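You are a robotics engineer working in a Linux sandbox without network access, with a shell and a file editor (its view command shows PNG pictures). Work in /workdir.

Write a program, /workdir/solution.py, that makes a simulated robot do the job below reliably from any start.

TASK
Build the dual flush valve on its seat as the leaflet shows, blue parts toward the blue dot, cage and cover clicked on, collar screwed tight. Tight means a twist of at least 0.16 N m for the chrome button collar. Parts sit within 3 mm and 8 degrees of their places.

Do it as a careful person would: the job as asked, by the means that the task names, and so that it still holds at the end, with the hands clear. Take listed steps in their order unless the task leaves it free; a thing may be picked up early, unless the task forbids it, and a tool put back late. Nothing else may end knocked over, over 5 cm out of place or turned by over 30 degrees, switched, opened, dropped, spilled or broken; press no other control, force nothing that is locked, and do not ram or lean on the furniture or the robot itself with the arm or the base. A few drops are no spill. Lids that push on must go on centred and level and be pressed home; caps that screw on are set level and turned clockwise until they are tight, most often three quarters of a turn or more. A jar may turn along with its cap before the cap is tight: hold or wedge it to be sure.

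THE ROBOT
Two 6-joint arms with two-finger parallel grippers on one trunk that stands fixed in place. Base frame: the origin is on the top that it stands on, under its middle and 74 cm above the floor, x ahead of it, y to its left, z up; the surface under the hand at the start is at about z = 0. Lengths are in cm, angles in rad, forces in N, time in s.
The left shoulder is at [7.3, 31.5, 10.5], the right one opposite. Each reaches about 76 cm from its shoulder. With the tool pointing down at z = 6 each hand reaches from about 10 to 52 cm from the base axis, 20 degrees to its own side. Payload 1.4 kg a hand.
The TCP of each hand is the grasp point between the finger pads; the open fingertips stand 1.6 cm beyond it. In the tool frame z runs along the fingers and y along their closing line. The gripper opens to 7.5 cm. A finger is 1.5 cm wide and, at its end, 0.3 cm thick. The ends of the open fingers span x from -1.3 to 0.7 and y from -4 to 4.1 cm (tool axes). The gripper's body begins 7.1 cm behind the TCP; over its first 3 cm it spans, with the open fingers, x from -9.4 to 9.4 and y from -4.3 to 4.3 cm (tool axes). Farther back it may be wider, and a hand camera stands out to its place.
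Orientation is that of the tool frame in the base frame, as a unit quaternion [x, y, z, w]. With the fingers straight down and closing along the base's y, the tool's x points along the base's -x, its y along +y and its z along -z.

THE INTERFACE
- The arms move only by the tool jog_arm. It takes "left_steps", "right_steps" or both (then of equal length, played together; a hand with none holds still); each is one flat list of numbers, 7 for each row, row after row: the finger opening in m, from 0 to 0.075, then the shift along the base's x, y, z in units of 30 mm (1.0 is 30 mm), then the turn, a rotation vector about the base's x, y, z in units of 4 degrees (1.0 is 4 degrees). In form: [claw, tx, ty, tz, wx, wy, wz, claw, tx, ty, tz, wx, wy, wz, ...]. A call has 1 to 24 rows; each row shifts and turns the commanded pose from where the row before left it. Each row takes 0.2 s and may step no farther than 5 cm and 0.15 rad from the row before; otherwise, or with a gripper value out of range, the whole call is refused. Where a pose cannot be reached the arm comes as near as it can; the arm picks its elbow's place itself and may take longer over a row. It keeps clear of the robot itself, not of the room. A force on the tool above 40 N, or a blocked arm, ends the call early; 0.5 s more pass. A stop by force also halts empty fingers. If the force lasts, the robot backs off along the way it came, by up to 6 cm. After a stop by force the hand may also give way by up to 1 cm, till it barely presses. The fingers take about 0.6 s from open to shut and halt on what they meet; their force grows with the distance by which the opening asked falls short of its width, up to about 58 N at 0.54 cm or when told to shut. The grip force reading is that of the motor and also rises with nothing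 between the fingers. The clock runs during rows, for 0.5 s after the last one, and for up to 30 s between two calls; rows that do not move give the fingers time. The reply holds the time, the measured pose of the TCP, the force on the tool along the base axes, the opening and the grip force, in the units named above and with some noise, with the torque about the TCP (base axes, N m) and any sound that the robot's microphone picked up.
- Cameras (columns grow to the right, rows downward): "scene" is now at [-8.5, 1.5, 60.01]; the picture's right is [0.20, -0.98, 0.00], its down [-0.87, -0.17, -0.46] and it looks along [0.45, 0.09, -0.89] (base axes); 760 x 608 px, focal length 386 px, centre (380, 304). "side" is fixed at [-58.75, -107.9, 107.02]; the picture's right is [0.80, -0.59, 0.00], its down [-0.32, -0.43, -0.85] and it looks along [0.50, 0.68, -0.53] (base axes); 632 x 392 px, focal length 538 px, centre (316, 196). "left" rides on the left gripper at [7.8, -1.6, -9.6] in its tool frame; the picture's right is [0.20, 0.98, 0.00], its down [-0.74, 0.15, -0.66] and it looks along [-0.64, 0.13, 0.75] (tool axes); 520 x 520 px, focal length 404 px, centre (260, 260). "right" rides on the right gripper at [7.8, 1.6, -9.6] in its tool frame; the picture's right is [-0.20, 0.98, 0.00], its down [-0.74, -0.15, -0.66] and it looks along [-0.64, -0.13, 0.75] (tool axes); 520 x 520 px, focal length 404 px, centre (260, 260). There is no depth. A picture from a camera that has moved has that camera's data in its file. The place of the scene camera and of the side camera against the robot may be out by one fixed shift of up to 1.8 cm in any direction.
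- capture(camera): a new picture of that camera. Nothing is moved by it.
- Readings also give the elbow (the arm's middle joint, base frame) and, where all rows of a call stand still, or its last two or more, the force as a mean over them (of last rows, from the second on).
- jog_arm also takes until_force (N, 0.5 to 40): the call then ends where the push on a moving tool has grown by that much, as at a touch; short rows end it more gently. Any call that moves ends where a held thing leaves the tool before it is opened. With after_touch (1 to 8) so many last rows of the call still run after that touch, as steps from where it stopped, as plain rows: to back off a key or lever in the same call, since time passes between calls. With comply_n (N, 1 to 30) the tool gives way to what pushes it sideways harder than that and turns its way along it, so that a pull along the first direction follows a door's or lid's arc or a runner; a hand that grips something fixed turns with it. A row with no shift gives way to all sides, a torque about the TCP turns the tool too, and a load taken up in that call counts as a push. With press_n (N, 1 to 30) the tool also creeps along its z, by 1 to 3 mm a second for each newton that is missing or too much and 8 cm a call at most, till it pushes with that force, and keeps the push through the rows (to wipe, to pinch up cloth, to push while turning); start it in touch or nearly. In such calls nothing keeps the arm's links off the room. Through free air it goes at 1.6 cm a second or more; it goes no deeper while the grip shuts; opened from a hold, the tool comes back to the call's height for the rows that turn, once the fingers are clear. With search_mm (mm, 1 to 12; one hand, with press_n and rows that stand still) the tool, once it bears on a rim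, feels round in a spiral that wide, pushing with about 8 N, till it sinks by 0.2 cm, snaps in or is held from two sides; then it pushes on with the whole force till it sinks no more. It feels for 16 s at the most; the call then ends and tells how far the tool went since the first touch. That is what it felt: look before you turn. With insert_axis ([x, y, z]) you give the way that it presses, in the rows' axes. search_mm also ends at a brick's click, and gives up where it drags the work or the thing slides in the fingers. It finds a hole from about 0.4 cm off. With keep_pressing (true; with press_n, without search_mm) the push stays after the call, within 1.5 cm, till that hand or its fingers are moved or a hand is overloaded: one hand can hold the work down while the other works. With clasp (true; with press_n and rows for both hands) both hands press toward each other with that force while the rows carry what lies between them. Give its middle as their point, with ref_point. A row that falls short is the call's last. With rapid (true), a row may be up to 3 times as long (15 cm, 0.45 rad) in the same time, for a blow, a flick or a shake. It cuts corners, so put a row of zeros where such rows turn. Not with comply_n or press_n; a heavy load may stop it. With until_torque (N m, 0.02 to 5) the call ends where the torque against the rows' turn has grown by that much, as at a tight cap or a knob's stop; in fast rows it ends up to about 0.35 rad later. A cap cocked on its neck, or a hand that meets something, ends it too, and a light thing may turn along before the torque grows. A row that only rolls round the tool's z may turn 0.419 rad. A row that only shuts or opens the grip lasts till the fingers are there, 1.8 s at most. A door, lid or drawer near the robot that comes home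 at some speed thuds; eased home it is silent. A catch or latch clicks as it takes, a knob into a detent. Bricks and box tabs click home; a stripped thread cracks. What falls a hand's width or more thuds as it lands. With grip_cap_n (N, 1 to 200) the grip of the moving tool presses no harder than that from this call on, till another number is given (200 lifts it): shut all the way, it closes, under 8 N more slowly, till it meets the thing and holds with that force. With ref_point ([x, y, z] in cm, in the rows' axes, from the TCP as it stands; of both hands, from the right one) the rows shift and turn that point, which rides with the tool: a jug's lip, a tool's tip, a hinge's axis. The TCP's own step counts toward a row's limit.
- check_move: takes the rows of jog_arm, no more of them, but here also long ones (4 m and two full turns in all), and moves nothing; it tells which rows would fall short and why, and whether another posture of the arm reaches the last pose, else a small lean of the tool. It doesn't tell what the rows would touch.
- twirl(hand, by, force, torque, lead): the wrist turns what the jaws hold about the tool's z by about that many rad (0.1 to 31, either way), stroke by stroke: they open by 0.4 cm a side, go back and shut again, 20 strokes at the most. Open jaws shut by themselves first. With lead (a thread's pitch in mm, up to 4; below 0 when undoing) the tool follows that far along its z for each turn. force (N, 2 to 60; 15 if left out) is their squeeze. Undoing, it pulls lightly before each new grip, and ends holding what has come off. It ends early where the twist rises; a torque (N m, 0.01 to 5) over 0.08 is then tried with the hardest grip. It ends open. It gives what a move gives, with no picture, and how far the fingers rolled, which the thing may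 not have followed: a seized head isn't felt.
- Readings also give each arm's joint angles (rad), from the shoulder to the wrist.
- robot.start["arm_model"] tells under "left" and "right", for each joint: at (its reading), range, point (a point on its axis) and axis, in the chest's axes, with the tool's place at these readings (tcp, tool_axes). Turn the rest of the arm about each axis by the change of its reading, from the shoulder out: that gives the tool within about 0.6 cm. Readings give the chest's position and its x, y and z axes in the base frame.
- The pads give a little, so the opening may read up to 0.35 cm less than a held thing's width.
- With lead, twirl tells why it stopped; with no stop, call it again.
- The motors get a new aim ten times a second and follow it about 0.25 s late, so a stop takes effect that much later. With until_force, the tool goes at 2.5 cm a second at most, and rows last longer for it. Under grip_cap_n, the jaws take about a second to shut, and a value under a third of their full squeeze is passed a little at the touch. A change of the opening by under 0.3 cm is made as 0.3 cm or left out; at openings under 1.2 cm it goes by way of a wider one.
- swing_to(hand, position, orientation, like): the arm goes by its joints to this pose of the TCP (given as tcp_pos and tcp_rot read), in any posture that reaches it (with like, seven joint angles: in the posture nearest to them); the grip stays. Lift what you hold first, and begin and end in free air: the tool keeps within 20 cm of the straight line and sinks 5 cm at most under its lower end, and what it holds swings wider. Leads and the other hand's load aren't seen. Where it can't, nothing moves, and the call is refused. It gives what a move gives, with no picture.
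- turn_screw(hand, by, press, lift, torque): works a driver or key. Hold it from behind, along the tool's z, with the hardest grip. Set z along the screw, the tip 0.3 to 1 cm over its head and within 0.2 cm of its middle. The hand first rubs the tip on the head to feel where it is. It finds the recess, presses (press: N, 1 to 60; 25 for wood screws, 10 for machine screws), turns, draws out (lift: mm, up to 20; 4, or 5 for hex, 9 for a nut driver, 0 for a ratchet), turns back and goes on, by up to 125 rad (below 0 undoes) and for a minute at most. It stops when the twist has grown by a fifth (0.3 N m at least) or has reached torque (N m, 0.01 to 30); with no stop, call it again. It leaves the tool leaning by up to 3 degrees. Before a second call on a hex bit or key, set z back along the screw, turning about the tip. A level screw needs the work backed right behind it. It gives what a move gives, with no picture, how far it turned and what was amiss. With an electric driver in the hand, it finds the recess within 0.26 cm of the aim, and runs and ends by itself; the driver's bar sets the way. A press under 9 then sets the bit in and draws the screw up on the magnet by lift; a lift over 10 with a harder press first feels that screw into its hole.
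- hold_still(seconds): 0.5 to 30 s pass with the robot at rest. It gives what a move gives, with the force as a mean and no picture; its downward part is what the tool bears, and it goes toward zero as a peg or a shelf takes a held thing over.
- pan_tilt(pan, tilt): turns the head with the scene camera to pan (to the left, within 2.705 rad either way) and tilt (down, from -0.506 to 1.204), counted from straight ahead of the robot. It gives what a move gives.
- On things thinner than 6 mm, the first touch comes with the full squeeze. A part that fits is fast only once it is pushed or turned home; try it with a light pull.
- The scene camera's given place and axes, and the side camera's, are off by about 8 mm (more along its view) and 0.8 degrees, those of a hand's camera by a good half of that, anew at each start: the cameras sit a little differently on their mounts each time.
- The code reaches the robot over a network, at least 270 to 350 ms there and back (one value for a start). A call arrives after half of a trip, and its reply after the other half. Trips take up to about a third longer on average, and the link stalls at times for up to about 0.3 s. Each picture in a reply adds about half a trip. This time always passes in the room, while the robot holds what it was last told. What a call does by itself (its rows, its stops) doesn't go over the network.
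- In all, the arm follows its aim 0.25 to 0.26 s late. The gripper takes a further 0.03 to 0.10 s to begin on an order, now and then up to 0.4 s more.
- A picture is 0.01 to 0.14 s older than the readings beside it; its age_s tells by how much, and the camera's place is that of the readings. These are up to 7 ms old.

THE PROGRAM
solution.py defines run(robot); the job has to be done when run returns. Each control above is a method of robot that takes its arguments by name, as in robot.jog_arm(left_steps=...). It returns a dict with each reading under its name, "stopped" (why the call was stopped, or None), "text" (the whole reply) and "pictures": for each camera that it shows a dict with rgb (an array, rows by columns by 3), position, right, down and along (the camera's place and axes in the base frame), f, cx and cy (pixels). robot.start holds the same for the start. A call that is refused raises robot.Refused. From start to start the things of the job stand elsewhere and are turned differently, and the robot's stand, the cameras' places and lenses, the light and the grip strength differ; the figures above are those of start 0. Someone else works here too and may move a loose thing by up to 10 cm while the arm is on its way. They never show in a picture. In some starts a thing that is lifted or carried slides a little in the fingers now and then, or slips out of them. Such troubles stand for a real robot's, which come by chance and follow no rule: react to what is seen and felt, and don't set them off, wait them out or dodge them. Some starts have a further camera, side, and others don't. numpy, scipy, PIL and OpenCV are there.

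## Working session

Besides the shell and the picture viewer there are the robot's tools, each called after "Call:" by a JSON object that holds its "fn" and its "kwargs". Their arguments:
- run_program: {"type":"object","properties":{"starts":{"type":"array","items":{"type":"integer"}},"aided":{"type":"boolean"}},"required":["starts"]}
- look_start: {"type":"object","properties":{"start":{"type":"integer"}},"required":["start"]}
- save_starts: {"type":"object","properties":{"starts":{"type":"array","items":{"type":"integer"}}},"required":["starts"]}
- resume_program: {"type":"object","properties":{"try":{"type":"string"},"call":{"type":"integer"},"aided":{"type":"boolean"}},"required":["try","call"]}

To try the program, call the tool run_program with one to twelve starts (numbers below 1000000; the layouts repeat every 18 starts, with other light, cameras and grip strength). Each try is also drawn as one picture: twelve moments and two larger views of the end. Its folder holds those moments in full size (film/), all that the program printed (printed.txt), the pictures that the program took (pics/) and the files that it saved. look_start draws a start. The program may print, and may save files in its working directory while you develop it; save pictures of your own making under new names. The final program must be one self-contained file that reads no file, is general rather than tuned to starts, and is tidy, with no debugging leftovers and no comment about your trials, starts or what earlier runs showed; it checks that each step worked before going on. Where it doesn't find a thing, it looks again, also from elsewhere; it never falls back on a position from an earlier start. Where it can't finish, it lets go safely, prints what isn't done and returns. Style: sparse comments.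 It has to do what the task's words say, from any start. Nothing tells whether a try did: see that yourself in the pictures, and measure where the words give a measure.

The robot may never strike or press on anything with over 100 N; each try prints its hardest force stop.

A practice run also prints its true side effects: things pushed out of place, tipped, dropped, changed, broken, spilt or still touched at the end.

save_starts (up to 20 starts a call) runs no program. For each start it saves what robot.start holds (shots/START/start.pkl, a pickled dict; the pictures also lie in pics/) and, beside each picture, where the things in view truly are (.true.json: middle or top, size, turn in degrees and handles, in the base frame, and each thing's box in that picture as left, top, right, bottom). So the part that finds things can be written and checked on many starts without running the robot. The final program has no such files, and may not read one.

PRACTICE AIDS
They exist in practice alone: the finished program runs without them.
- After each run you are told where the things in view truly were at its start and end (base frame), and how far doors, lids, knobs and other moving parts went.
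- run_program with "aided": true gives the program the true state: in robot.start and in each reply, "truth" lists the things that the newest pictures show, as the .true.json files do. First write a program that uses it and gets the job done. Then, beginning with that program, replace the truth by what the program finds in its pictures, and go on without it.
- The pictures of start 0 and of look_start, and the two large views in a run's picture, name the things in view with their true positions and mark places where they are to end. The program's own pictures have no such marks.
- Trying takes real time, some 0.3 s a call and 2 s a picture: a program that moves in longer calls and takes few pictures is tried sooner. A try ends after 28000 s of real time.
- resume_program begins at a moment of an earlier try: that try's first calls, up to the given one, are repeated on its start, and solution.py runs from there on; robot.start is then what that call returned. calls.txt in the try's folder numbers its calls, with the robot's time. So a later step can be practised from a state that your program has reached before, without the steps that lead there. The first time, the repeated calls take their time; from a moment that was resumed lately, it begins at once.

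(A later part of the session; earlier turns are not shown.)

View /workdir/v/leaf.png

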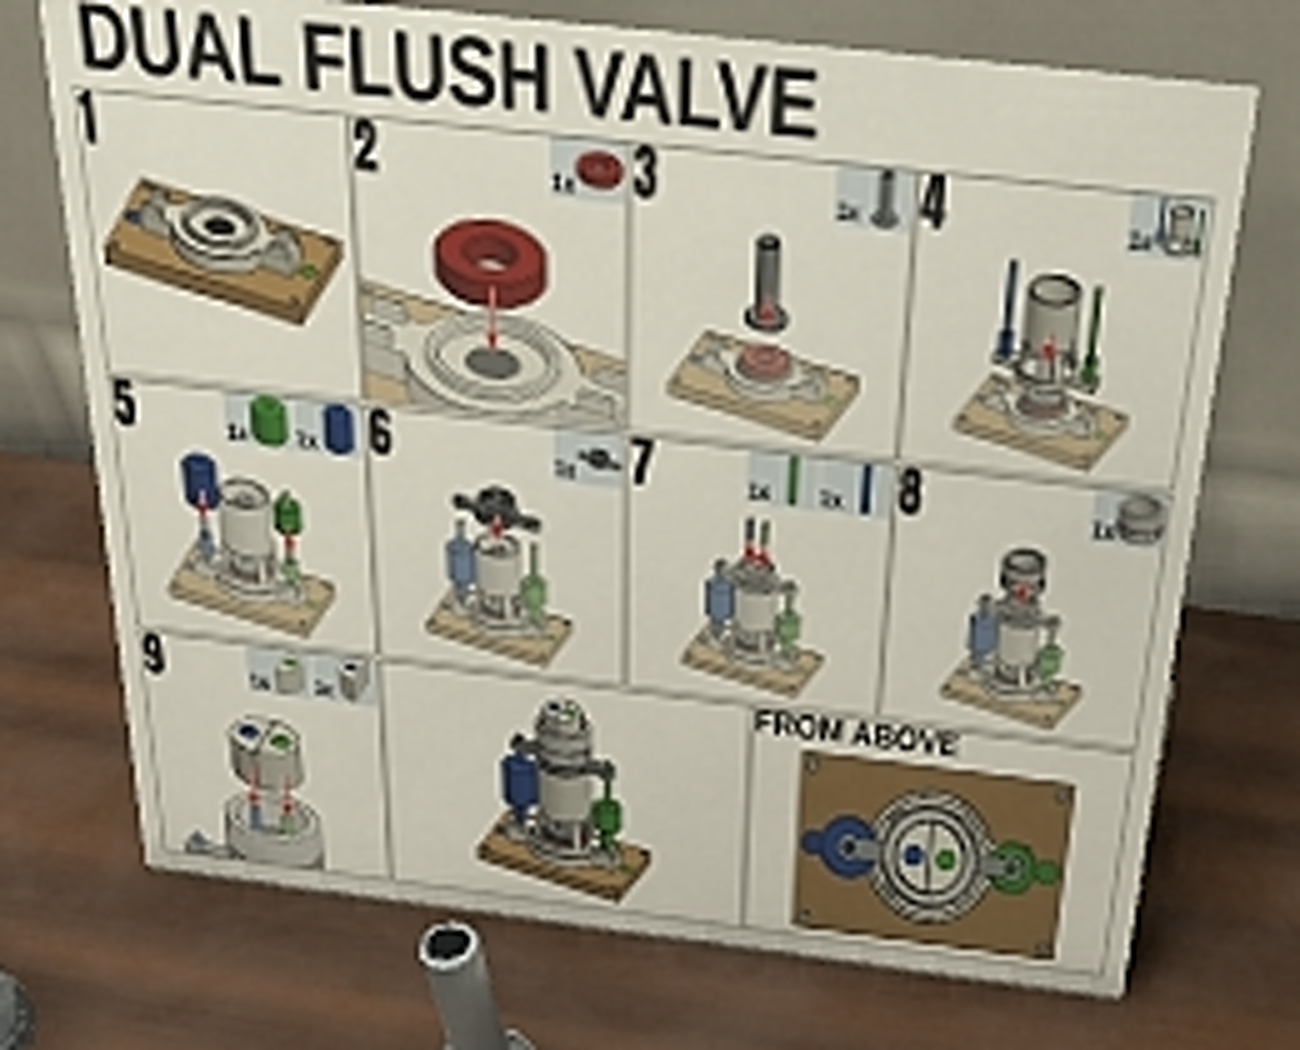

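View /workdir/v/m0.png

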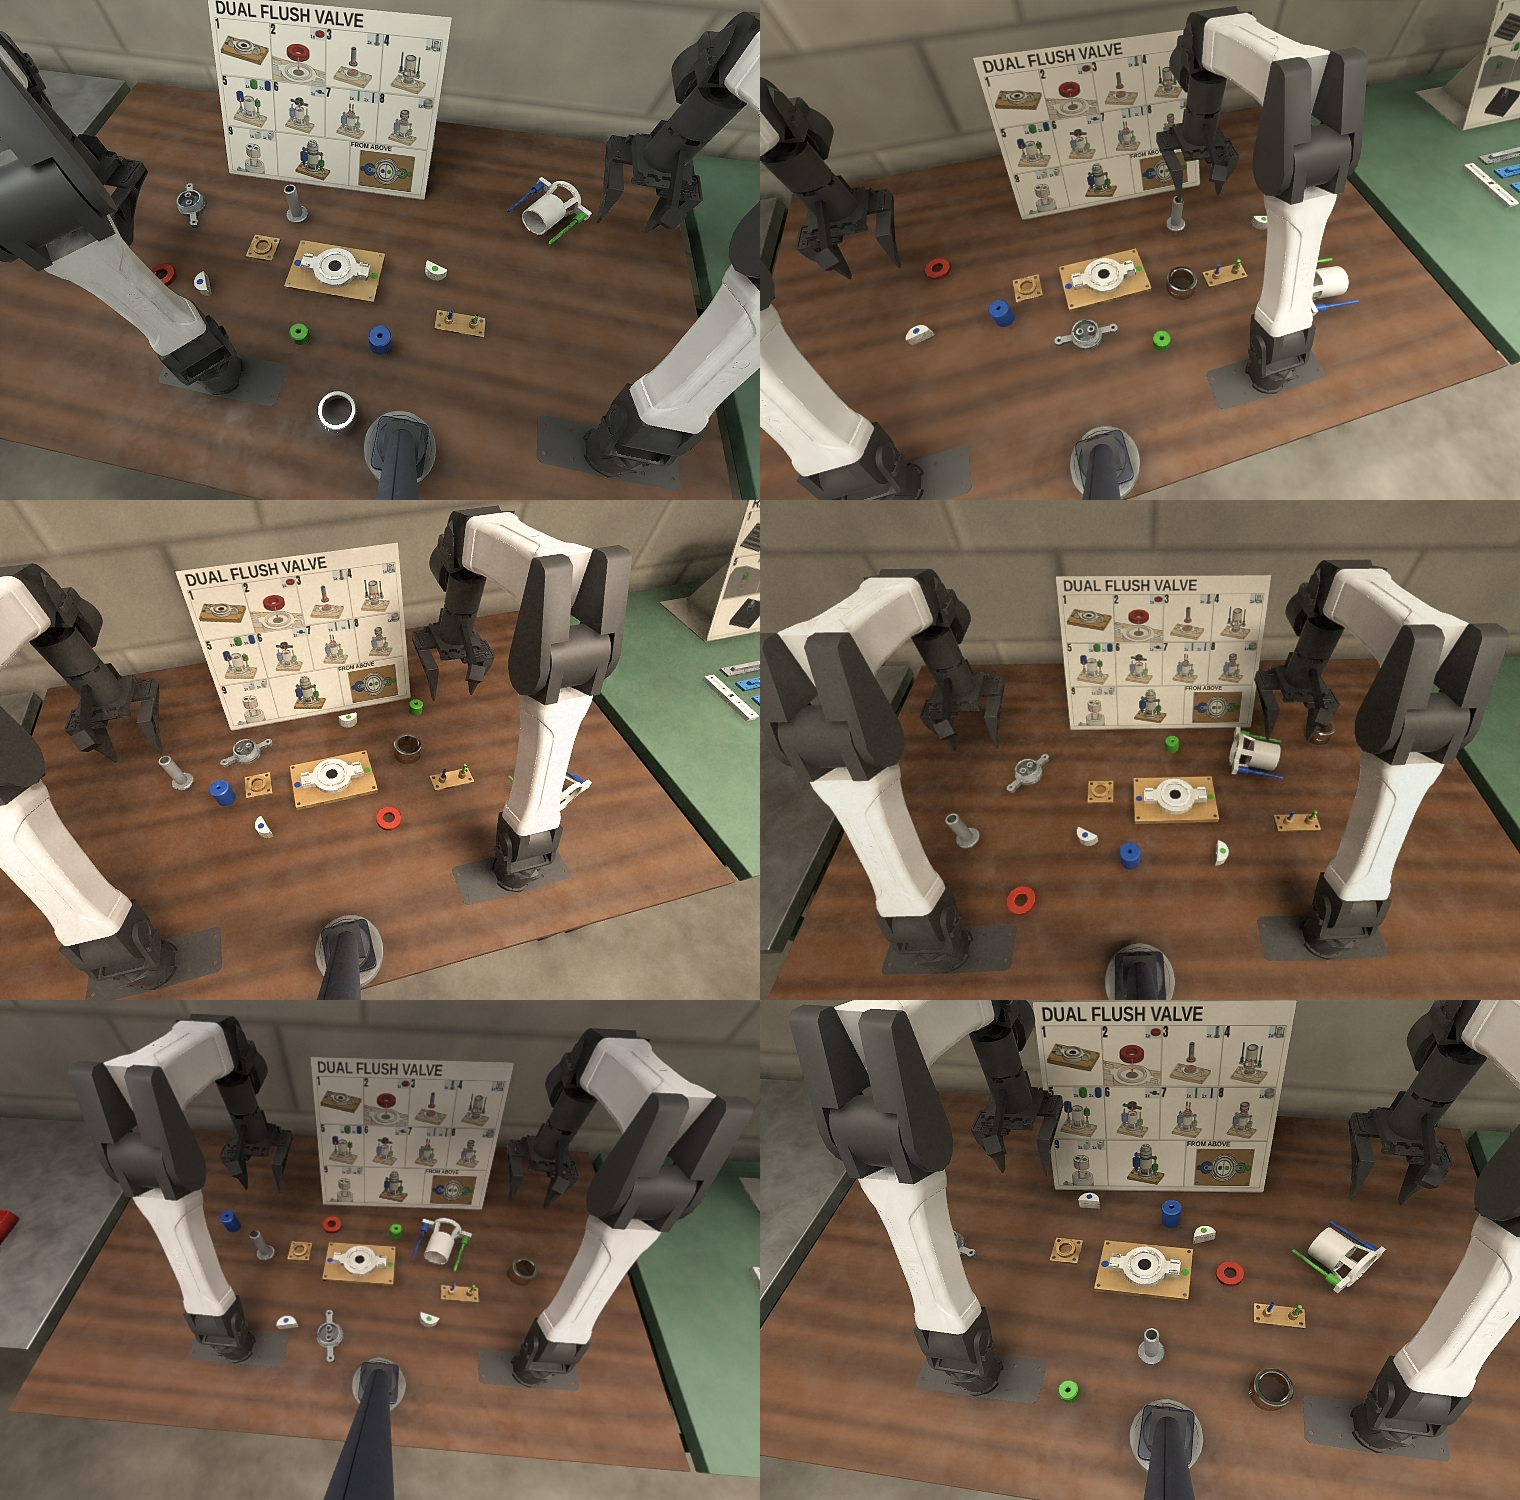

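View /workdir/v/m1.png

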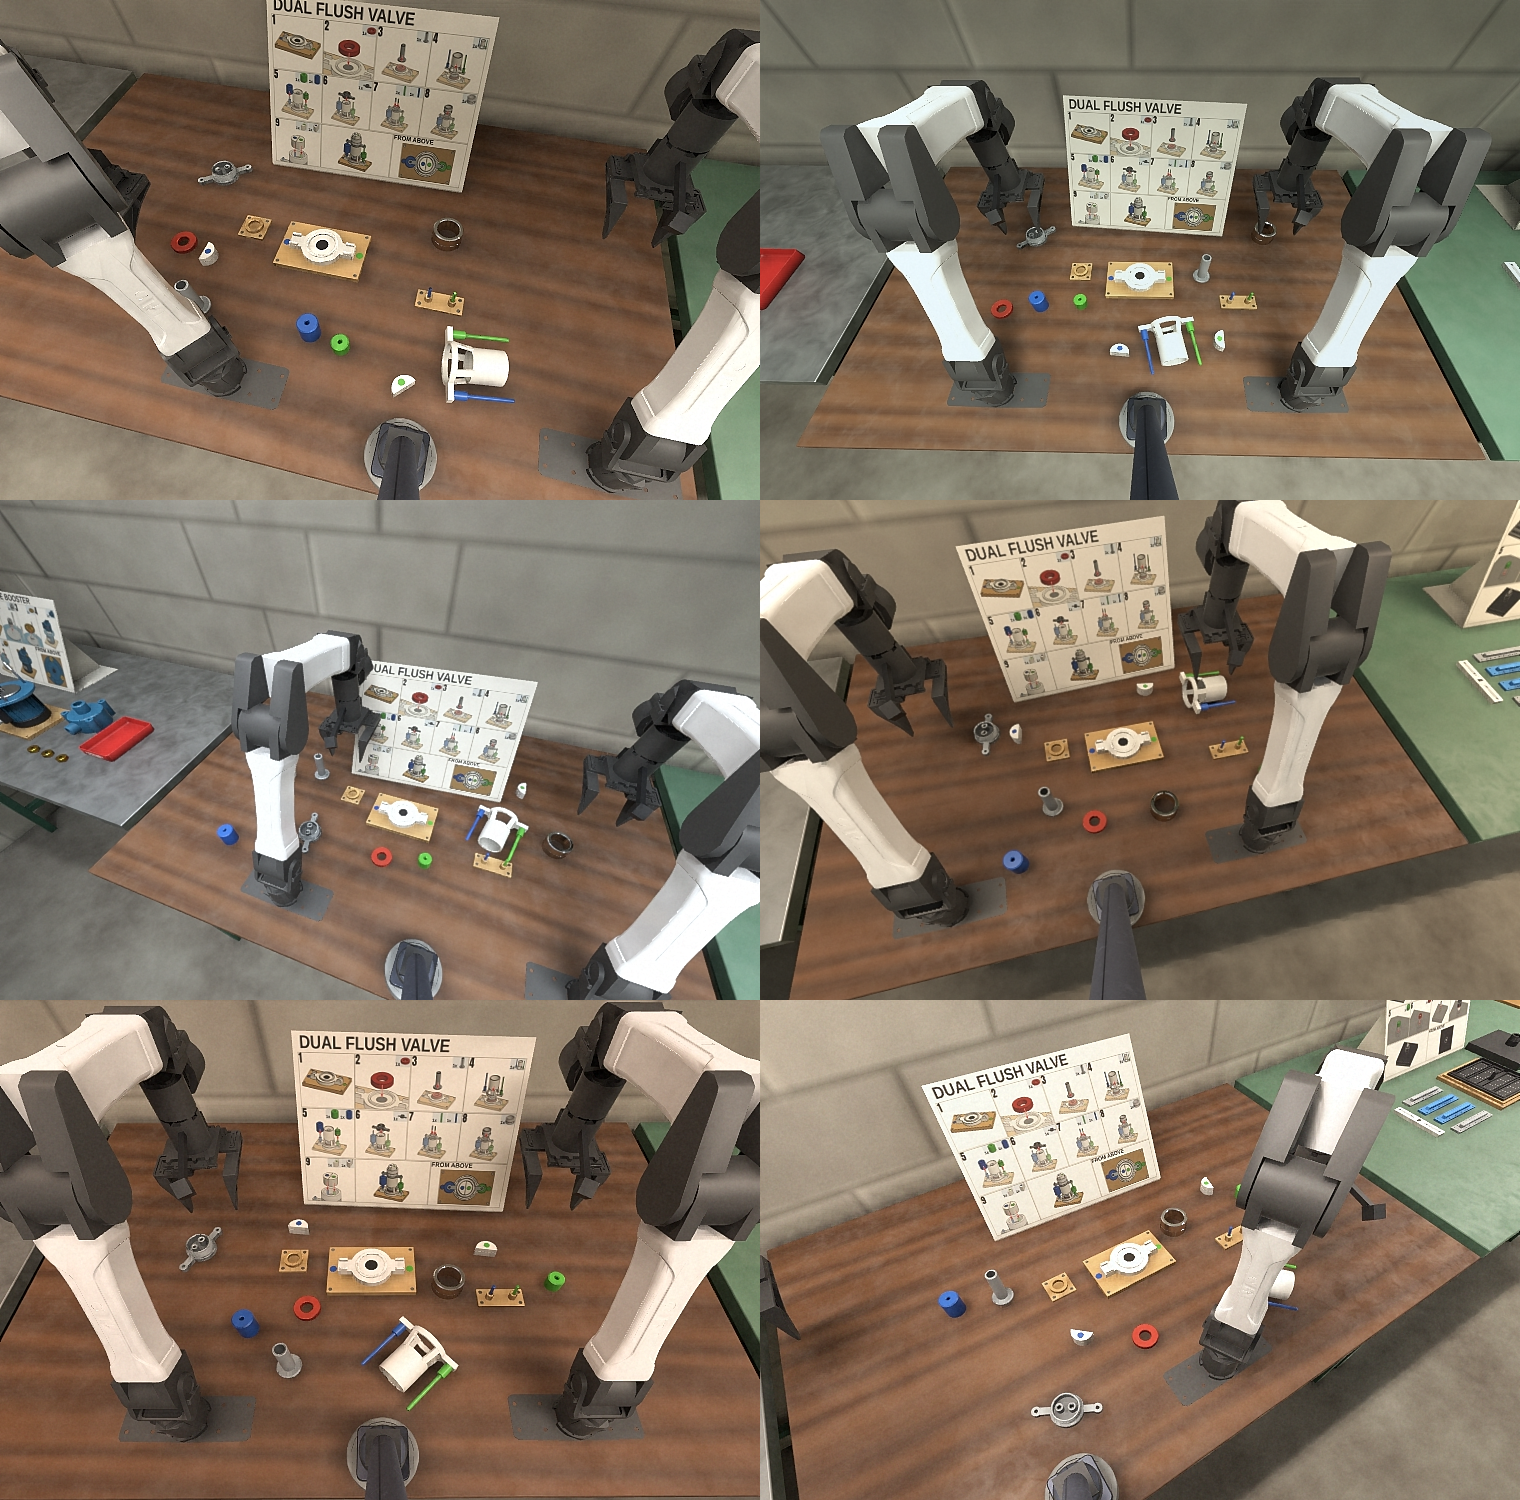

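View /workdir/v/m2.png

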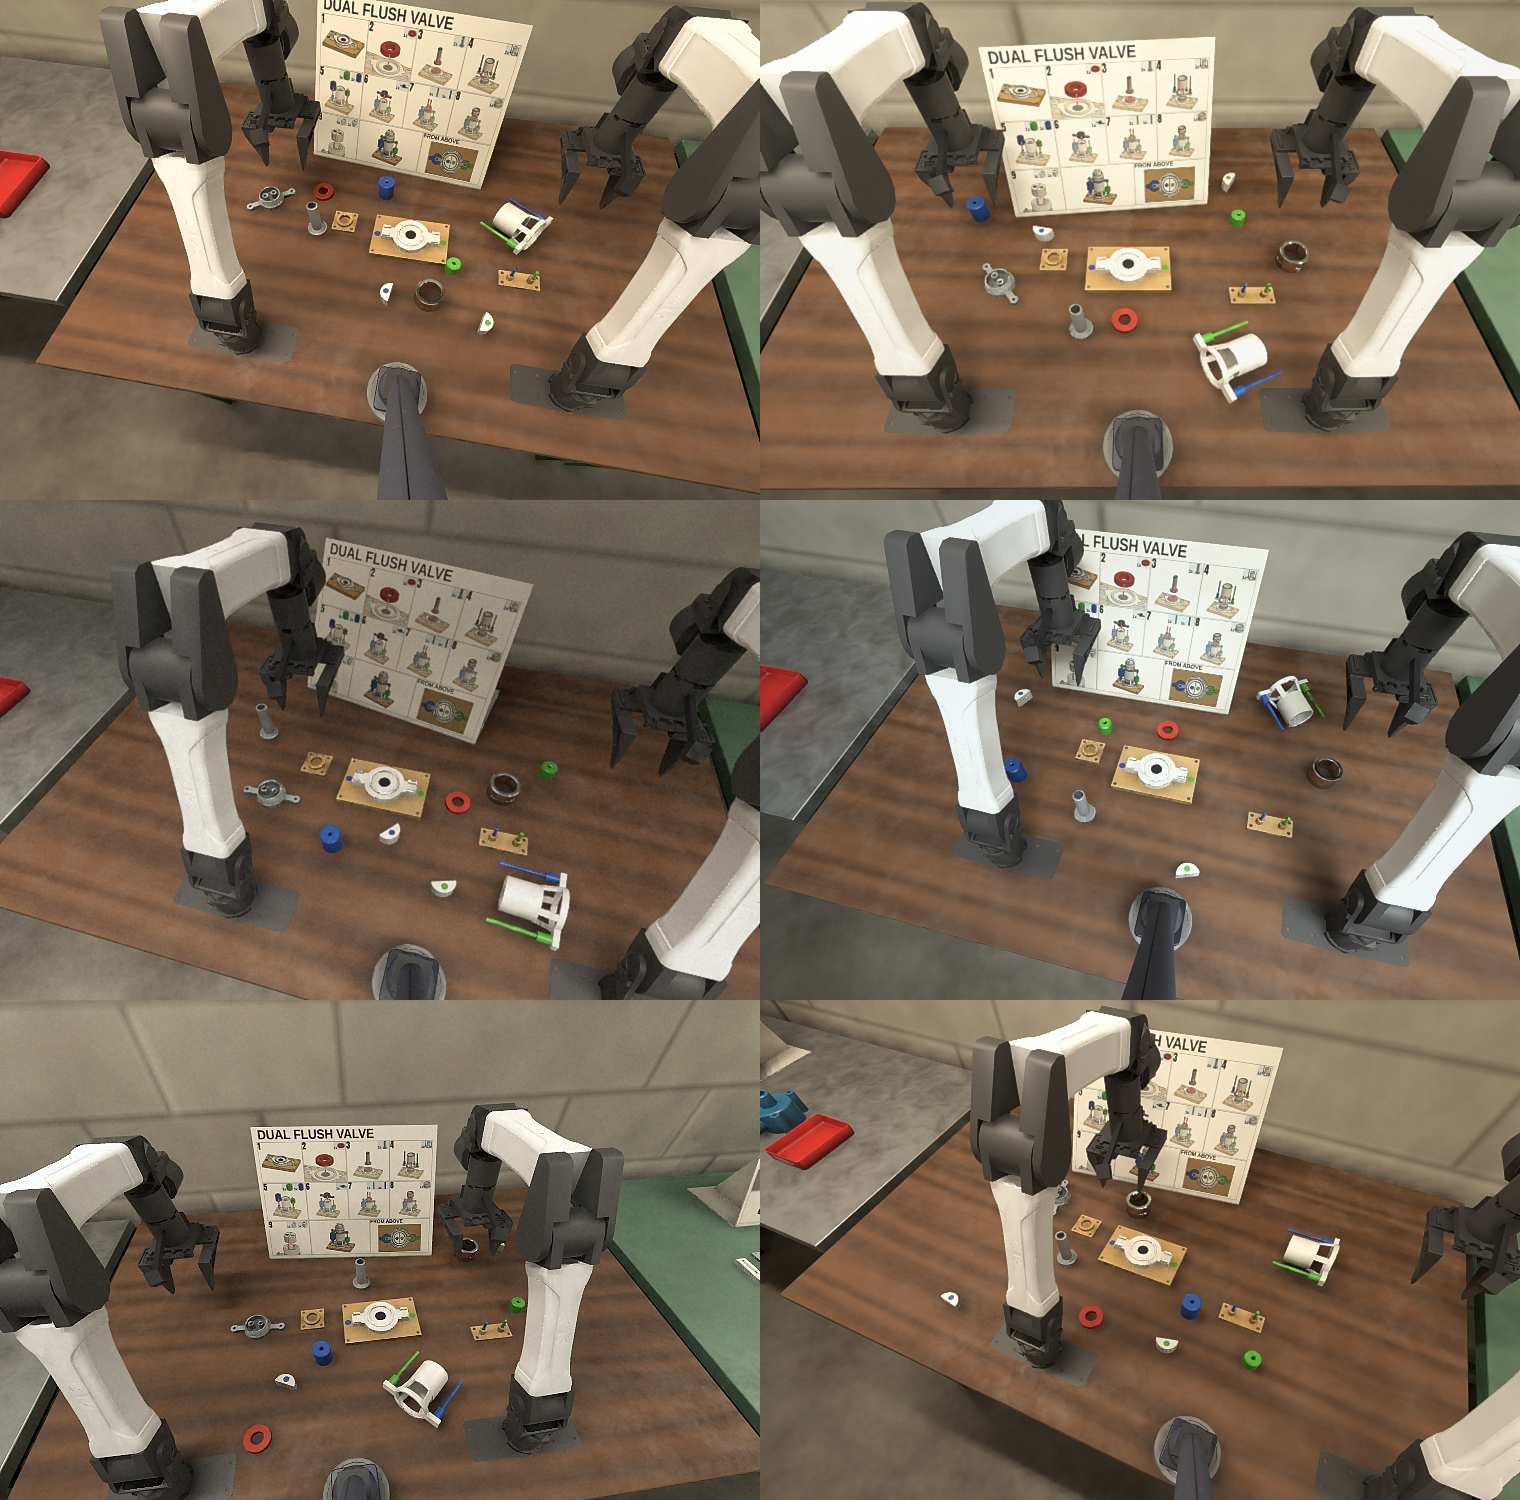

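```bash
cd /workdir; python3 -c "
import json,glob,pickle
import collections
T=collections.defaultdict(dict)
for i in range(18):
    for f in glob.glob(f'shots/{i}/pics/*.true.json'):
        for t in json.load(open(f))['things']:
            T[t['name']][i]=t
for n in T:
    print(n, T[n][list(T[n])[0]]['size'])
    print('  '+' | '.join(f\"{i}:{t['centre'][0]:.0f},{t['centre'][1]:.0f} y{t['yaw']:.0f}\"+(f\" t{t['tilt']} z{t['centre'][2]}\" if t['tilt'] else '') for i,t in sorted(T[n].items())))
for i in range(18):
    s=pickle.load(open(f'shots/{i}/start.pkl','rb'))
    print(i,s['left_tcp_pos'],s['right_tcp_pos'],s['head pan, tilt'],list(s['pictures']),s['pictures']['scene']['position'],s['pictures']['scene']['f'],s['pictures']['left']['f'],s['pictures']['right']['f'], s['chest position'])
"
```

```text
red valve washer [4.8, 4.8, 1.0]
  0:21,48 y-165 | 1:46,23 y-30 | 2:22,-12 y-60 | 3:13,20 y-130 | 4:39,15 y16 | 5:30,-8 y-32 | 6:29,49 y17 | 7:24,34 y163 | 8:21,13 y-35 | 9:16,1 y-171 | 10:25,13 y123 | 11:17,-22 y47 | 12:43,24 y72 | 13:22,2 y131 | 14:33,-3 y0 | 15:40,7 y164 | 16:11,17 y20 | 17:16,25 y163
grey lift tube [4.2, 4.2, 7.8]
  0:40,28 y123 | 1:43,-27 y-148 | 2:40,27 y131 | 3:26,31 y112 | 4:29,30 y-75 | 5:13,4 y140 | 6:16,40 y96 | 7:35,-14 y76 | 8:40,38 y-156 | 9:22,9 y-5 | 10:14,15 y76 | 11:40,-3 y-136 | 12:33,22 y112 | 13:20,10 y5 | 14:41,40 y-12 | 15:16,18 y-126 | 16:45,-5 y-177 | 17:26,36 y-103
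blue float [3.6, 3.6, 4.2]
  0:16,6 y-40 | 1:30,12 y-68 | 2:34,18 y-161 | 3:20,1 y-127 | 4:37,40 y165 | 5:40,3 y32 | 6:16,19 y-40 | 7:26,25 y-71 | 8:13,50 y101 | 9:11,17 y-142 | 10:21,23 y-125 | 11:42,6 y84 | 12:46,9 y-3 | 13:48,34 y142 | 14:19,18 y89 | 15:22,35 y-135 | 16:26,5 y-96 | 17:25,8 y-61
green float [3.0, 3.0, 2.6]
  0:15,20 y11 | 1:17,-14 y-180 | 2:48,-25 y-23 | 3:48,-9 y-42 | 4:38,-1 y-19 | 5:5,15 y127 | 6:15,13 y179 | 7:26,16 y54 | 8:23,3 y-87 | 9:20,-38 y-73 | 10:30,-32 y-85 | 11:37,-62 y-98 | 12:28,-8 y147 | 13:46,-21 y31 | 14:45,-19 y133 | 15:37,20 y-174 | 16:33,-40 y-27 | 17:19,-6 y-131
blue push rod [0.6, 0.6, 3.8]
  0:22,-5 y-90 | 3:27,-30 y-90 | 4:22,-15 y-90 | 5:22,-15 y-90 | 6:27,0 y-90 | 9:27,-30 y-90 | 10:27,-20 y-90 | 11:27,-50 y-90 | 13:27,-20 y-90 | 14:27,-10 y-90 | 15:22,-15 y-90 | 16:27,-30 y-90 | 17:27,0 y-90
blue dotted button [2.0, 4.1, 2.2]
  0:20,40 y121 | 1:31,27 y15 | 2:25,12 y111 | 3:25,9 y151 | 4:12,21 y13 | 5:43,20 y2 | 6:27,42 y-93 | 7:15,6 y-5 | 8:38,47 y-41 | 9:42,16 y85 | 10:44,16 y-6 | 11:23,-12 y138 | 12:19,5 y83 | 13:42,20 y168 | 14:23,8 y-130 | 15:41,42 y62 | 16:21,12 y-25 | 17:8,51 y-10
green push rod [0.6, 0.6, 3.8]
  0:22,-9 y-90 | 2:27,-29 y-90 | 3:27,-34 y-90 | 4:22,-19 y-90 | 5:22,-19 y-90 | 6:27,-4 y-90 | 9:27,-34 y-90 | 10:27,-24 y-90 | 11:27,-54 y-90 | 12:27,-24 y-90 | 13:27,-24 y-90 | 14:27,-14 y-90 | 15:22,-19 y-90 | 16:27,-34 y-90 | 17:27,-4 y-90
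green dotted button [2.0, 4.1, 2.2]
  0:31,-1 y161 | 1:37,-45 y162 | 2:48,-10 y-178 | 3:21,-16 y-101 | 4:15,-10 y165 | 5:37,-3 y23 | 6:11,2 y45 | 7:17,-16 y88 | 8:52,-16 y88 | 9:48,-17 y171 | 10:38,-20 y-8 | 11:43,-56 y78 | 12:16,-15 y-106 | 13:58,-21 y61 | 14:16,-3 y-163 | 15:10,-3 y20 | 16:54,-43 y81 | 17:16,9 y-166
valve cage [12.0, 7.0, 10.4]
  0:48,-20 y-129 t95 z3.1 | 1:18,-47 y-4 t95 z3.1 | 2:20,-43 y108 t95 z3.1 | 3:42,-27 y-13 t95 z3.1 | 4:33,-12 y-107 t95 z3.1 | 5:34,-26 y137 t95 z3.1 | 6:16,-9 y9 t95 z3.1 | 7:15,-5 y-78 t95 z3.1 | 8:34,-11 y-104 t95 z3.1 | 9:43,-31 y3 t95 z3.1 | 10:14,-4 y-136 t95 z3.1 | 11:13,-48 y-44 t95 z3.1 | 12:40,-20 y142 t95 z3.1 | 13:14,-17 y24 t95 z3.1 | 14:16,-15 y174 t95 z3.1 | 15:51,-19 y-57 t95 z3.1 | 16:16,-14 y44 t95 z3.1 | 17:45,-9 y175 t95 z3.1
grey valve cover [11.6, 5.6, 2.4]
  0:38,50 y-151 | 1:22,-2 y-92 | 2:45,14 y109 | 3:41,22 y-38 | 4:10,11 y-170 | 5:29,44 y-106 | 6:48,48 y-54 | 7:47,30 y129 | 8:21,32 y14 | 9:44,22 y175 | 10:39,35 y153 | 11:12,-3 y61 | 12:39,35 y127 | 13:30,26 y42 | 14:26,32 y91 | 15:25,46 y90 | 16:35,19 y86 | 17:41,47 y-167
chrome button collar [5.7, 5.7, 3.4]
  0:3,10 y144 | 1:27,-22 y109 | 2:36,-20 y6 | 3:50,-43 y-139 | 4:29,-31 y123 | 5:9,-15 y143 | 6:42,-1 y97 | 7:48,-32 y-122 | 8:37,-25 y139 | 9:16,-13 y44 | 10:30,-12 y-173 | 11:37,-42 y-17 | 12:20,-4 y56 | 13:36,-31 y11 | 14:38,-11 y-32 | 15:36,-26 y145 | 16:52,-33 y169 | 17:45,28 y75
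valve leaflet [42.0, 19.3, 26.5]
  1:63,-16 y-92 | 2:62,-4 y-91 | 3:63,-7 y-90 | 4:57,-2 y-87 | 5:57,8 y-84 | 7:60,-0 y-95 | 8:55,10 y-85 | 9:63,-5 y-86 | 10:59,-5 y-93 | 12:62,7 y-96 | 13:59,6 y-85 | 14:63,15 y-102 | 15:57,16 y-89 | 16:64,-4 y-96 | 17:63,29 y-82
0 [21.05, 51.59, 12.47] [39.73, -29.43, 12.51] [0.199, 1.096] ['scene', 'right', 'left', 'side'] [-8.5   1.5  60.01] 385.5 403.7 403.7 [0.01, -0.01, 10.49]
1 [39.84, 29.47, 11.59] [39.8, -29.5, 12.1] [-0.302, 1.028] ['scene', 'right', 'left', 'side'] [-8.12 -2.46 60.55] 364.3 403.7 403.7 [-0.01, 0.02, 10.5]
2 [39.84, 29.45, 12.16] [39.55, -29.47, 12.5] [-0.255, 1.042] ['scene', 'right', 'left', 'side'] [-8.12 -2.05 60.44] 351.3 403.7 403.7 [-0.0, -0.0, 10.5]
3 [39.81, 29.46, 11.52] [39.91, -29.45, 12.03] [-0.035, 1.002] ['scene', 'right', 'left', 'side'] [-7.52 -0.29 60.76] 360.9 403.7 403.7 [-0.0, 0.01, 10.48]
4 [39.91, 29.49, 11.94] [39.92, -29.46, 12.46] [0.086, 1.141] ['scene', 'right', 'left', 'side'] [-8.81  0.62 59.67] 293.9 403.7 403.7 [-0.0, -0.0, 10.51]
5 [39.77, 29.44, 11.62] [39.95, -29.43, 12.15] [0.129, 1.098] ['scene', 'right', 'left', 'side'] [-8.44  0.98 59.99] 383.4 403.7 403.7 [-0.0, -0.01, 10.49]
6 [18.68, 52.88, 11.53] [39.91, -29.49, 12.07] [0.234, 1.045] ['scene', 'right', 'left', 'side'] [-8.12  1.87 60.4 ] 388.3 403.7 403.7 [0.0, 0.01, 10.5]
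7 [39.76, 29.46, 11.6] [39.82, -29.48, 12.11] [0.023, 1.049] ['scene', 'right', 'left', 'side'] [-7.93  0.17 60.38] 288.9 403.7 403.7 [0.01, -0.01, 10.49]
8 [39.67, 29.44, 11.52] [39.76, -29.49, 12.04] [0.351, 0.916] ['scene', 'right', 'left', 'side'] [-7.37  3.15 61.52] 290.9 403.7 403.7 [0.0, -0.0, 10.5]
9 [39.97, 29.42, 10.49] [39.44, -29.56, 12.71] [-0.215, 1.126] ['scene', 'right', 'left', 'side'] [-8.81 -1.57 59.78] 315.2 403.7 403.7 [0.0, -0.0, 10.51]
10 [39.78, 29.4, 11.82] [39.54, -29.45, 12.38] [-0.005, 1.054] ['scene', 'right', 'left', 'side'] [-7.970e+00 -3.000e-02  6.033e+01] 379.6 403.7 403.7 [-0.0, -0.02, 10.5]
11 [39.83, 29.45, 13.27] [16.09, -54.18, 12.72] [-0.572, 0.99] ['scene', 'right', 'left', 'side'] [-8.77 -4.66 60.88] 376.8 403.7 403.7 [0.01, 0.01, 10.5]
12 [40.07, 29.41, 11.41] [39.92, -29.52, 12.09] [0.169, 1.141] ['scene', 'right', 'left', 'side'] [-8.9   1.21 59.67] 326.5 403.7 403.7 [-0.01, -0.02, 10.5]
13 [39.72, 29.47, 12.86] [39.62, -29.54, 13.04] [-0.01, 1.054] ['scene', 'right', 'left', 'side'] [-7.97 -0.09 60.33] 363.5 403.7 403.7 [-0.02, -0.0, 10.48]
14 [39.52, 29.43, 12.14] [39.98, -29.47, 12.62] [0.26, 1.004] ['scene', 'right', 'left', 'side'] [-7.82  2.17 60.75] 369.2 403.7 403.7 [-0.0, 0.0, 10.49]
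15 [39.86, 29.45, 11.54] [39.81, -29.51, 12.02] [0.232, 1.1] ['scene', 'right', 'left', 'side'] [-8.6   1.75 59.98] 339.4 403.7 403.7 [-0.0, 0.01, 10.51]
16 [39.79, 29.45, 10.86] [40.02, -29.51, 12.05] [-0.126, 0.92] ['scene', 'right', 'left', 'side'] [-6.9  -1.14 61.49] 327.7 403.7 403.7 [-0.0, -0.02, 10.51]
17 [39.56, 29.45, 12.09] [39.83, -29.53, 12.06] [0.414, 1.066] ['scene', 'right', 'left', 'side'] [-8.76  3.18 60.22] 349.5 403.7 403.7 [0.02, 0.0, 10.51]
```

Call:
{"fn": "look_start", "kwargs": {"start": 5}}

```text
clock: 0.0
left_tcp_pos: [39.77, 29.44, 11.62]
left_tcp_rot: [-0.001, 1.0, -0.007, -0.004]
left_wrist_force: [0.0, 0.4, 0.1]
left_wrist_torque: [0.0, -0.01, 0.02]
left_gripper_width: 7.5
left_finger_force: 0.0
left_joint angles: [0.009, 0.436, 0.0, 1.328, 1.384, 1.557, 0.01]
left_elbow: [19.2, 29.9, 34.39]
right_tcp_pos: [39.95, -29.43, 12.15]
right_tcp_rot: [0.003, 1.0, 0.006, -0.008]
right_wrist_force: [0.3, 0.1, 0.2]
right_wrist_torque: [-0.01, -0.01, 0.03]
right_gripper_width: 7.5
right_finger_force: 0.1
right_joint angles: [0.009, 0.452, 0.0, 1.285, 1.419, 1.559, 0.014]
right_elbow: [19.49, -29.91, 34.22]
chest position: [-0.0, -0.01, 10.49]
chest axes: [[1.0, 0.0, 0.0], [0.0, 1.0, 0.0], [0.0, 0.0, 1.0]]
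head pan, tilt: [0.129, 1.098]
pictures: runs/002_start5/pics/000_scene.png, runs/002_start5/pics/000_right.png, runs/002_start5/pics/000_left.png, runs/002_start5/pics/000_side.png
```

View /workdir/runs/002_start5/pics/000_scene.png

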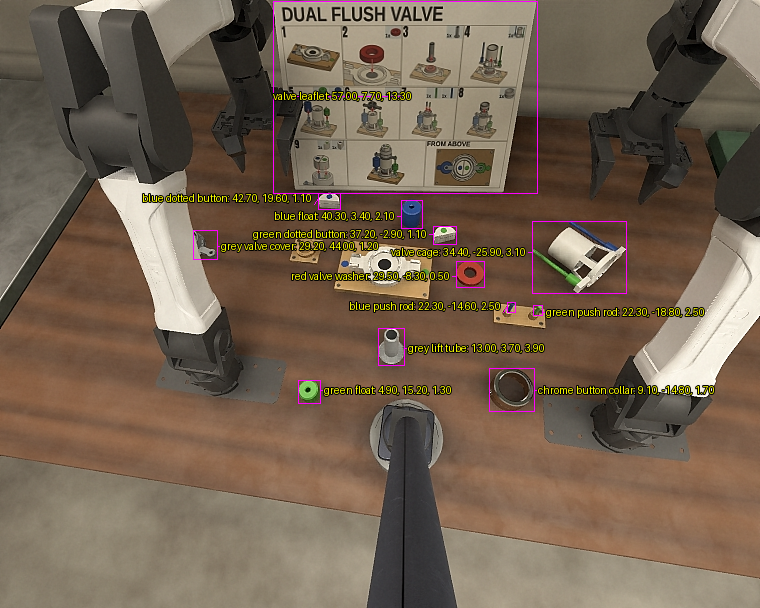

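```bash
cd /workdir; python3 -c "
import cv2, numpy as np
ims=[cv2.imread(f'shots/{i}/pics/000_{c}.png') for i in [0,6,7,9,12,15] for c in ['left','right']]
cv2.imwrite(f'v/h.png',np.vstack([np.hstack(ims[0:4]),np.hstack(ims[4:8]),np.hstack(ims[8:12])]))
"; ls runs runs/*
```

```text
runs:
002_start5

runs/002_start5:
pics
```

View /workdir/v/h.png

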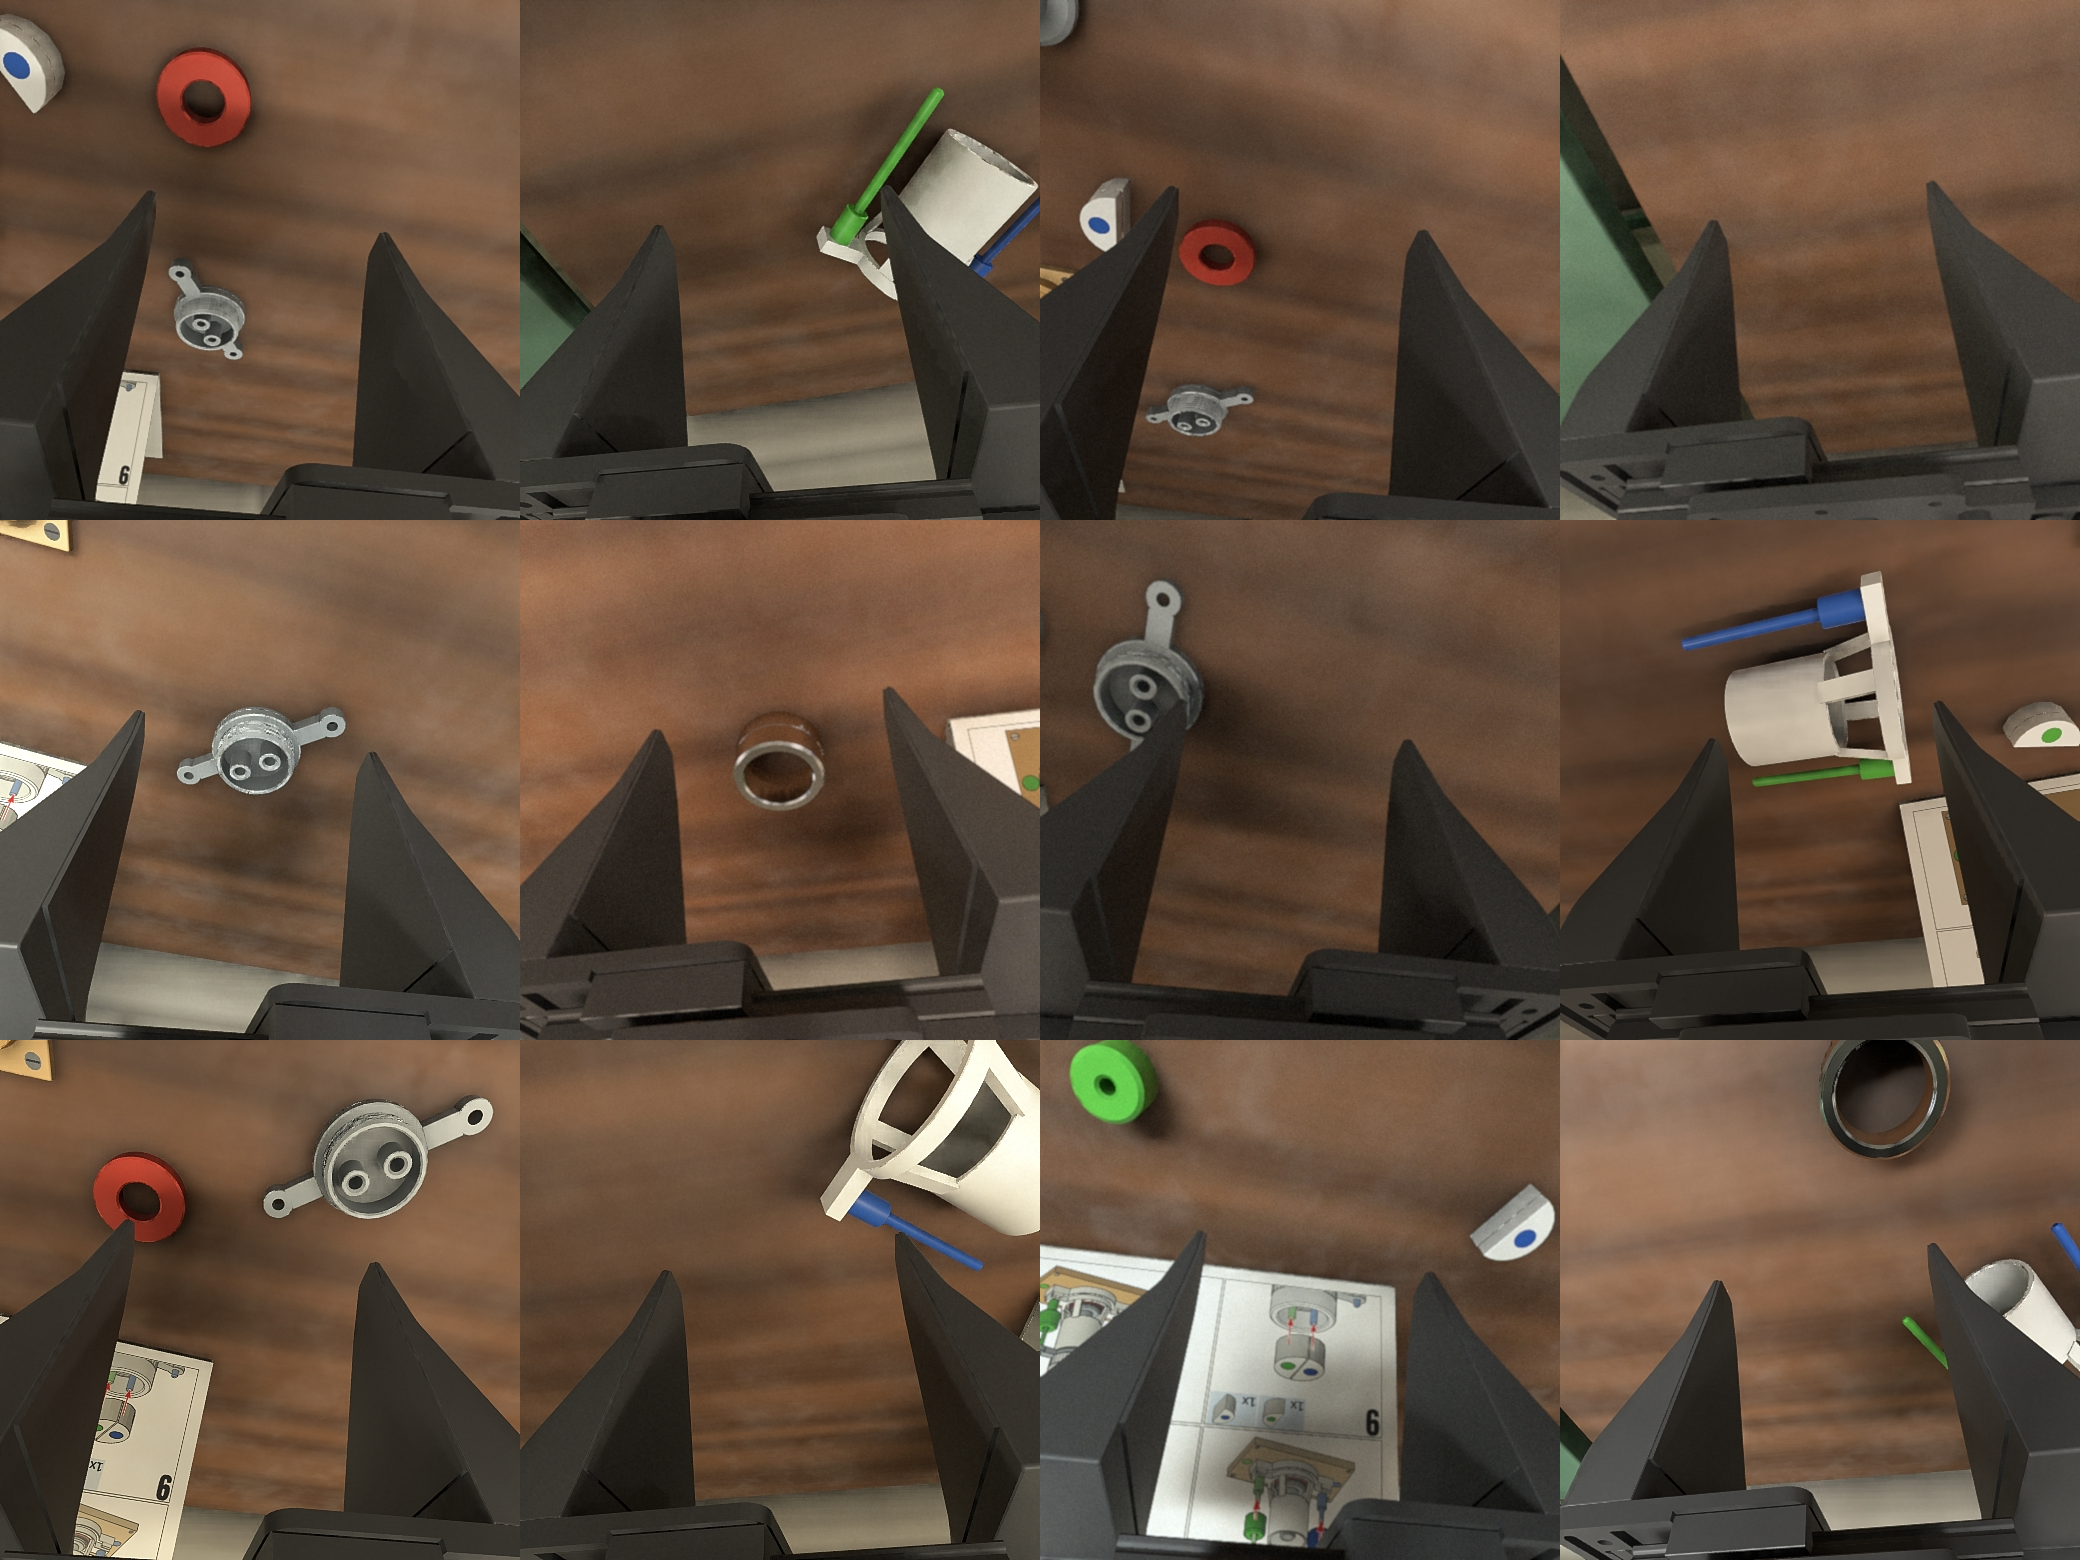

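```bash
cd /workdir; mkdir -p dev; cat > dev/k0.py <<'E'
import pickle, numpy as np
from scipy.spatial.transform import Rotation as Ro
np.set_printoptions(precision=3,suppress=True,linewidth=160)
def fk(m,q):
    T=np.eye(4); pts=[]; axs=[]
    for i in range(7):
        a=np.array(m['axis'][i]); p=np.array(m['point'][i])
        pts.append(T[:3,:3]@p+T[:3,3]); axs.append(T[:3,:3]@a)
        if i==2: continue
        a=a/np.linalg.norm(a)
        R=Ro.from_rotvec(a*(q[i]-m['at'][i])).as_matrix()
        M=np.eye(4); M[:3,:3]=R; M[:3,3]=p-R@p
        T=T@M
    E=np.eye(4); E[:3,:3]=np.array(m['tool_axes']).T; E[:3,3]=m['tcp']
    return T@E,np.array(pts),np.array(axs)
for i in [0,1,6,11]:
    s=pickle.load(open(f'shots/{i}/start.pkl','rb'))
    for h in ['left','right']:
        m=s['arm_model'][h]
        T,p,a=fk(m,[0,0,0,np.pi/2,np.pi/2,np.pi/2,0])
        if i<2: print(i,h); print(np.hstack([p,a])); print(T[:3]); print(m['range'])
        else: print(T[:3,3])
        T,_,_=fk(m,s[h+'_joint angles']); 
        P=s['pictures'][h]
        R=Ro.from_quat(s[h+'_tcp_rot']).as_matrix()
        print('cam in tool',R.T@(P['position']-s[h+'_tcp_pos']),R.T@P['right'],R.T@P['down'],R.T@P['along'])
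E
python3 dev/k0.py; python3 -c "
import cv2
im=cv2.imread('shots/13/pics/000_scene.png'); a=cv2.resize(im[80:240,520:700],None,fx=4,fy=4,interpolation=cv2.INTER_CUBIC)
im=cv2.imread('shots/0/pics/000_side.png'); b=cv2.resize(im[140:300,330:510],None,fx=4,fy=4,interpolation=cv2.INTER_CUBIC)
import numpy as np
cv2.imwrite('v/a.png',(255*(np.hstack([a,b])/255.)**0.55).astype(np.uint8))"
```

```text
0 left
[[ 6.    30.    -4.09   0.     0.    -1.   ]
 [ 8.003 29.995 -0.    -0.     1.     0.   ]
 [ 8.003 29.995 -0.     0.     0.     0.   ]
 [ 7.996 29.998 26.403 -0.     1.     0.   ]
 [32.5   29.998 32.399 -0.     1.     0.   ]
 [36.45  29.999 25.008  1.     0.    -0.   ]
 [32.497 30.003 21.469  0.    -0.     1.   ]]
[[-1.     0.    -0.    28.101]
 [ 0.     1.     0.    30.004]
 [ 0.     0.    -1.     8.37 ]]
[[-2.58309, 3.01942], [-1.53589, 2.05949], [0.0, 0.0], [0.03491, 3.05433], [-1.53589, 1.53589], [0.03491, 3.10669], [-2.05949, 2.05949]]
cam in tool [ 7.741 -1.505 -9.681] [ 0.204  0.979 -0.001] [-0.74   0.153 -0.656] [-0.642  0.134  0.755]
0 right
[[  6.    -30.     -4.09    0.      0.      1.   ]
 [  8.    -29.999  -0.     -0.      1.      0.   ]
 [  8.    -29.999  -0.      0.      0.      0.   ]
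 [  7.994 -29.999  26.404  -0.      1.     -0.   ]
 [ 32.496 -30.002  32.403  -0.      1.      0.   ]
 [ 36.449 -29.996  24.998  -1.     -0.      0.   ]
 [ 32.5   -30.002  21.465  -0.     -0.     -1.   ]]
[[ -1.      0.     -0.     28.094]
 [  0.      1.     -0.    -30.005]
 [  0.      0.     -1.      8.368]]
[[-2.58309, 3.01942], [-1.53589, 2.05949], [0.0, 0.0], [0.03491, 3.05433], [-1.53589, 1.53589], [0.03491, 3.10669], [-2.05949, 2.05949]]
cam in tool [ 7.86   1.557 -9.68 ] [-0.202  0.979 -0.001] [-0.739 -0.154 -0.656] [-0.642 -0.132  0.755]
1 left
[[ 6.    30.    -4.09   0.     0.    -1.   ]
 [ 8.    29.996  0.    -0.     1.     0.   ]
 [ 8.    29.996  0.     0.     0.     0.   ]
 [ 8.    29.998 26.399 -0.     1.    -0.   ]
 [32.503 29.995 32.402 -0.     1.     0.   ]
 [36.447 29.997 25.005  1.     0.    -0.   ]
 [32.499 29.997 21.471  0.     0.     1.   ]]
[[-1.     0.    -0.    28.097]
 [ 0.     1.    -0.    30.004]
 [ 0.    -0.    -1.     8.374]]
[[-2.58309, 3.01942], [-1.53589, 2.05949], [0.0, 0.0], [0.03491, 3.05433], [-1.53589, 1.53589], [0.03491, 3.10669], [-2.05949, 2.05949]]
cam in tool [ 7.836 -1.47  -9.65 ] [0.2   0.98  0.001] [-0.737  0.151 -0.659] [-0.646  0.131  0.752]
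1 right
[[  6.    -30.     -4.09    0.      0.      1.   ]
 [  8.    -29.998   0.      0.      1.      0.   ]
 [  8.    -29.998   0.      0.      0.      0.   ]
 [  7.996 -30.001  26.405   0.      1.     -0.   ]
 [ 32.497 -29.995  32.406   0.      1.     -0.   ]
 [ 36.444 -29.999  24.997  -1.     -0.     -0.   ]
 [ 32.497 -29.997  21.472   0.      0.     -1.   ]]
[[ -1.      0.      0.     28.098]
 [  0.      1.      0.    -29.997]
 [ -0.      0.     -1.      8.373]]
[[-2.58309, 3.01942], [-1.53589, 2.05949], [0.0, 0.0], [0.03491, 3.05433], [-1.53589, 1.53589], [0.03491, 3.10669], [-2.05949, 2.05949]]
cam in tool [ 7.803  1.524 -9.714] [-0.205  0.979 -0.001] [-0.737 -0.155 -0.658] [-0.644 -0.134  0.753]
[28.106 29.997  8.376]
cam in tool [ 7.861 -1.474 -9.673] [0.201 0.98  0.   ] [-0.739  0.152 -0.657] [-0.643  0.132  0.754]
[ 28.093 -30.006   8.373]
cam in tool [ 7.809  1.572 -9.676] [-0.204  0.979 -0.001] [-0.739 -0.154 -0.656] [-0.642 -0.133  0.755]
[28.094 29.994  8.374]
cam in tool [ 7.921 -1.572 -9.702] [0.203 0.979 0.001] [-0.739  0.153 -0.656] [-0.642  0.132  0.755]
[ 28.101 -29.994   8.374]
cam in tool [ 7.772  1.582 -9.689] [-0.202  0.979  0.   ] [-0.738 -0.152 -0.657] [-0.644 -0.133  0.754]
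```

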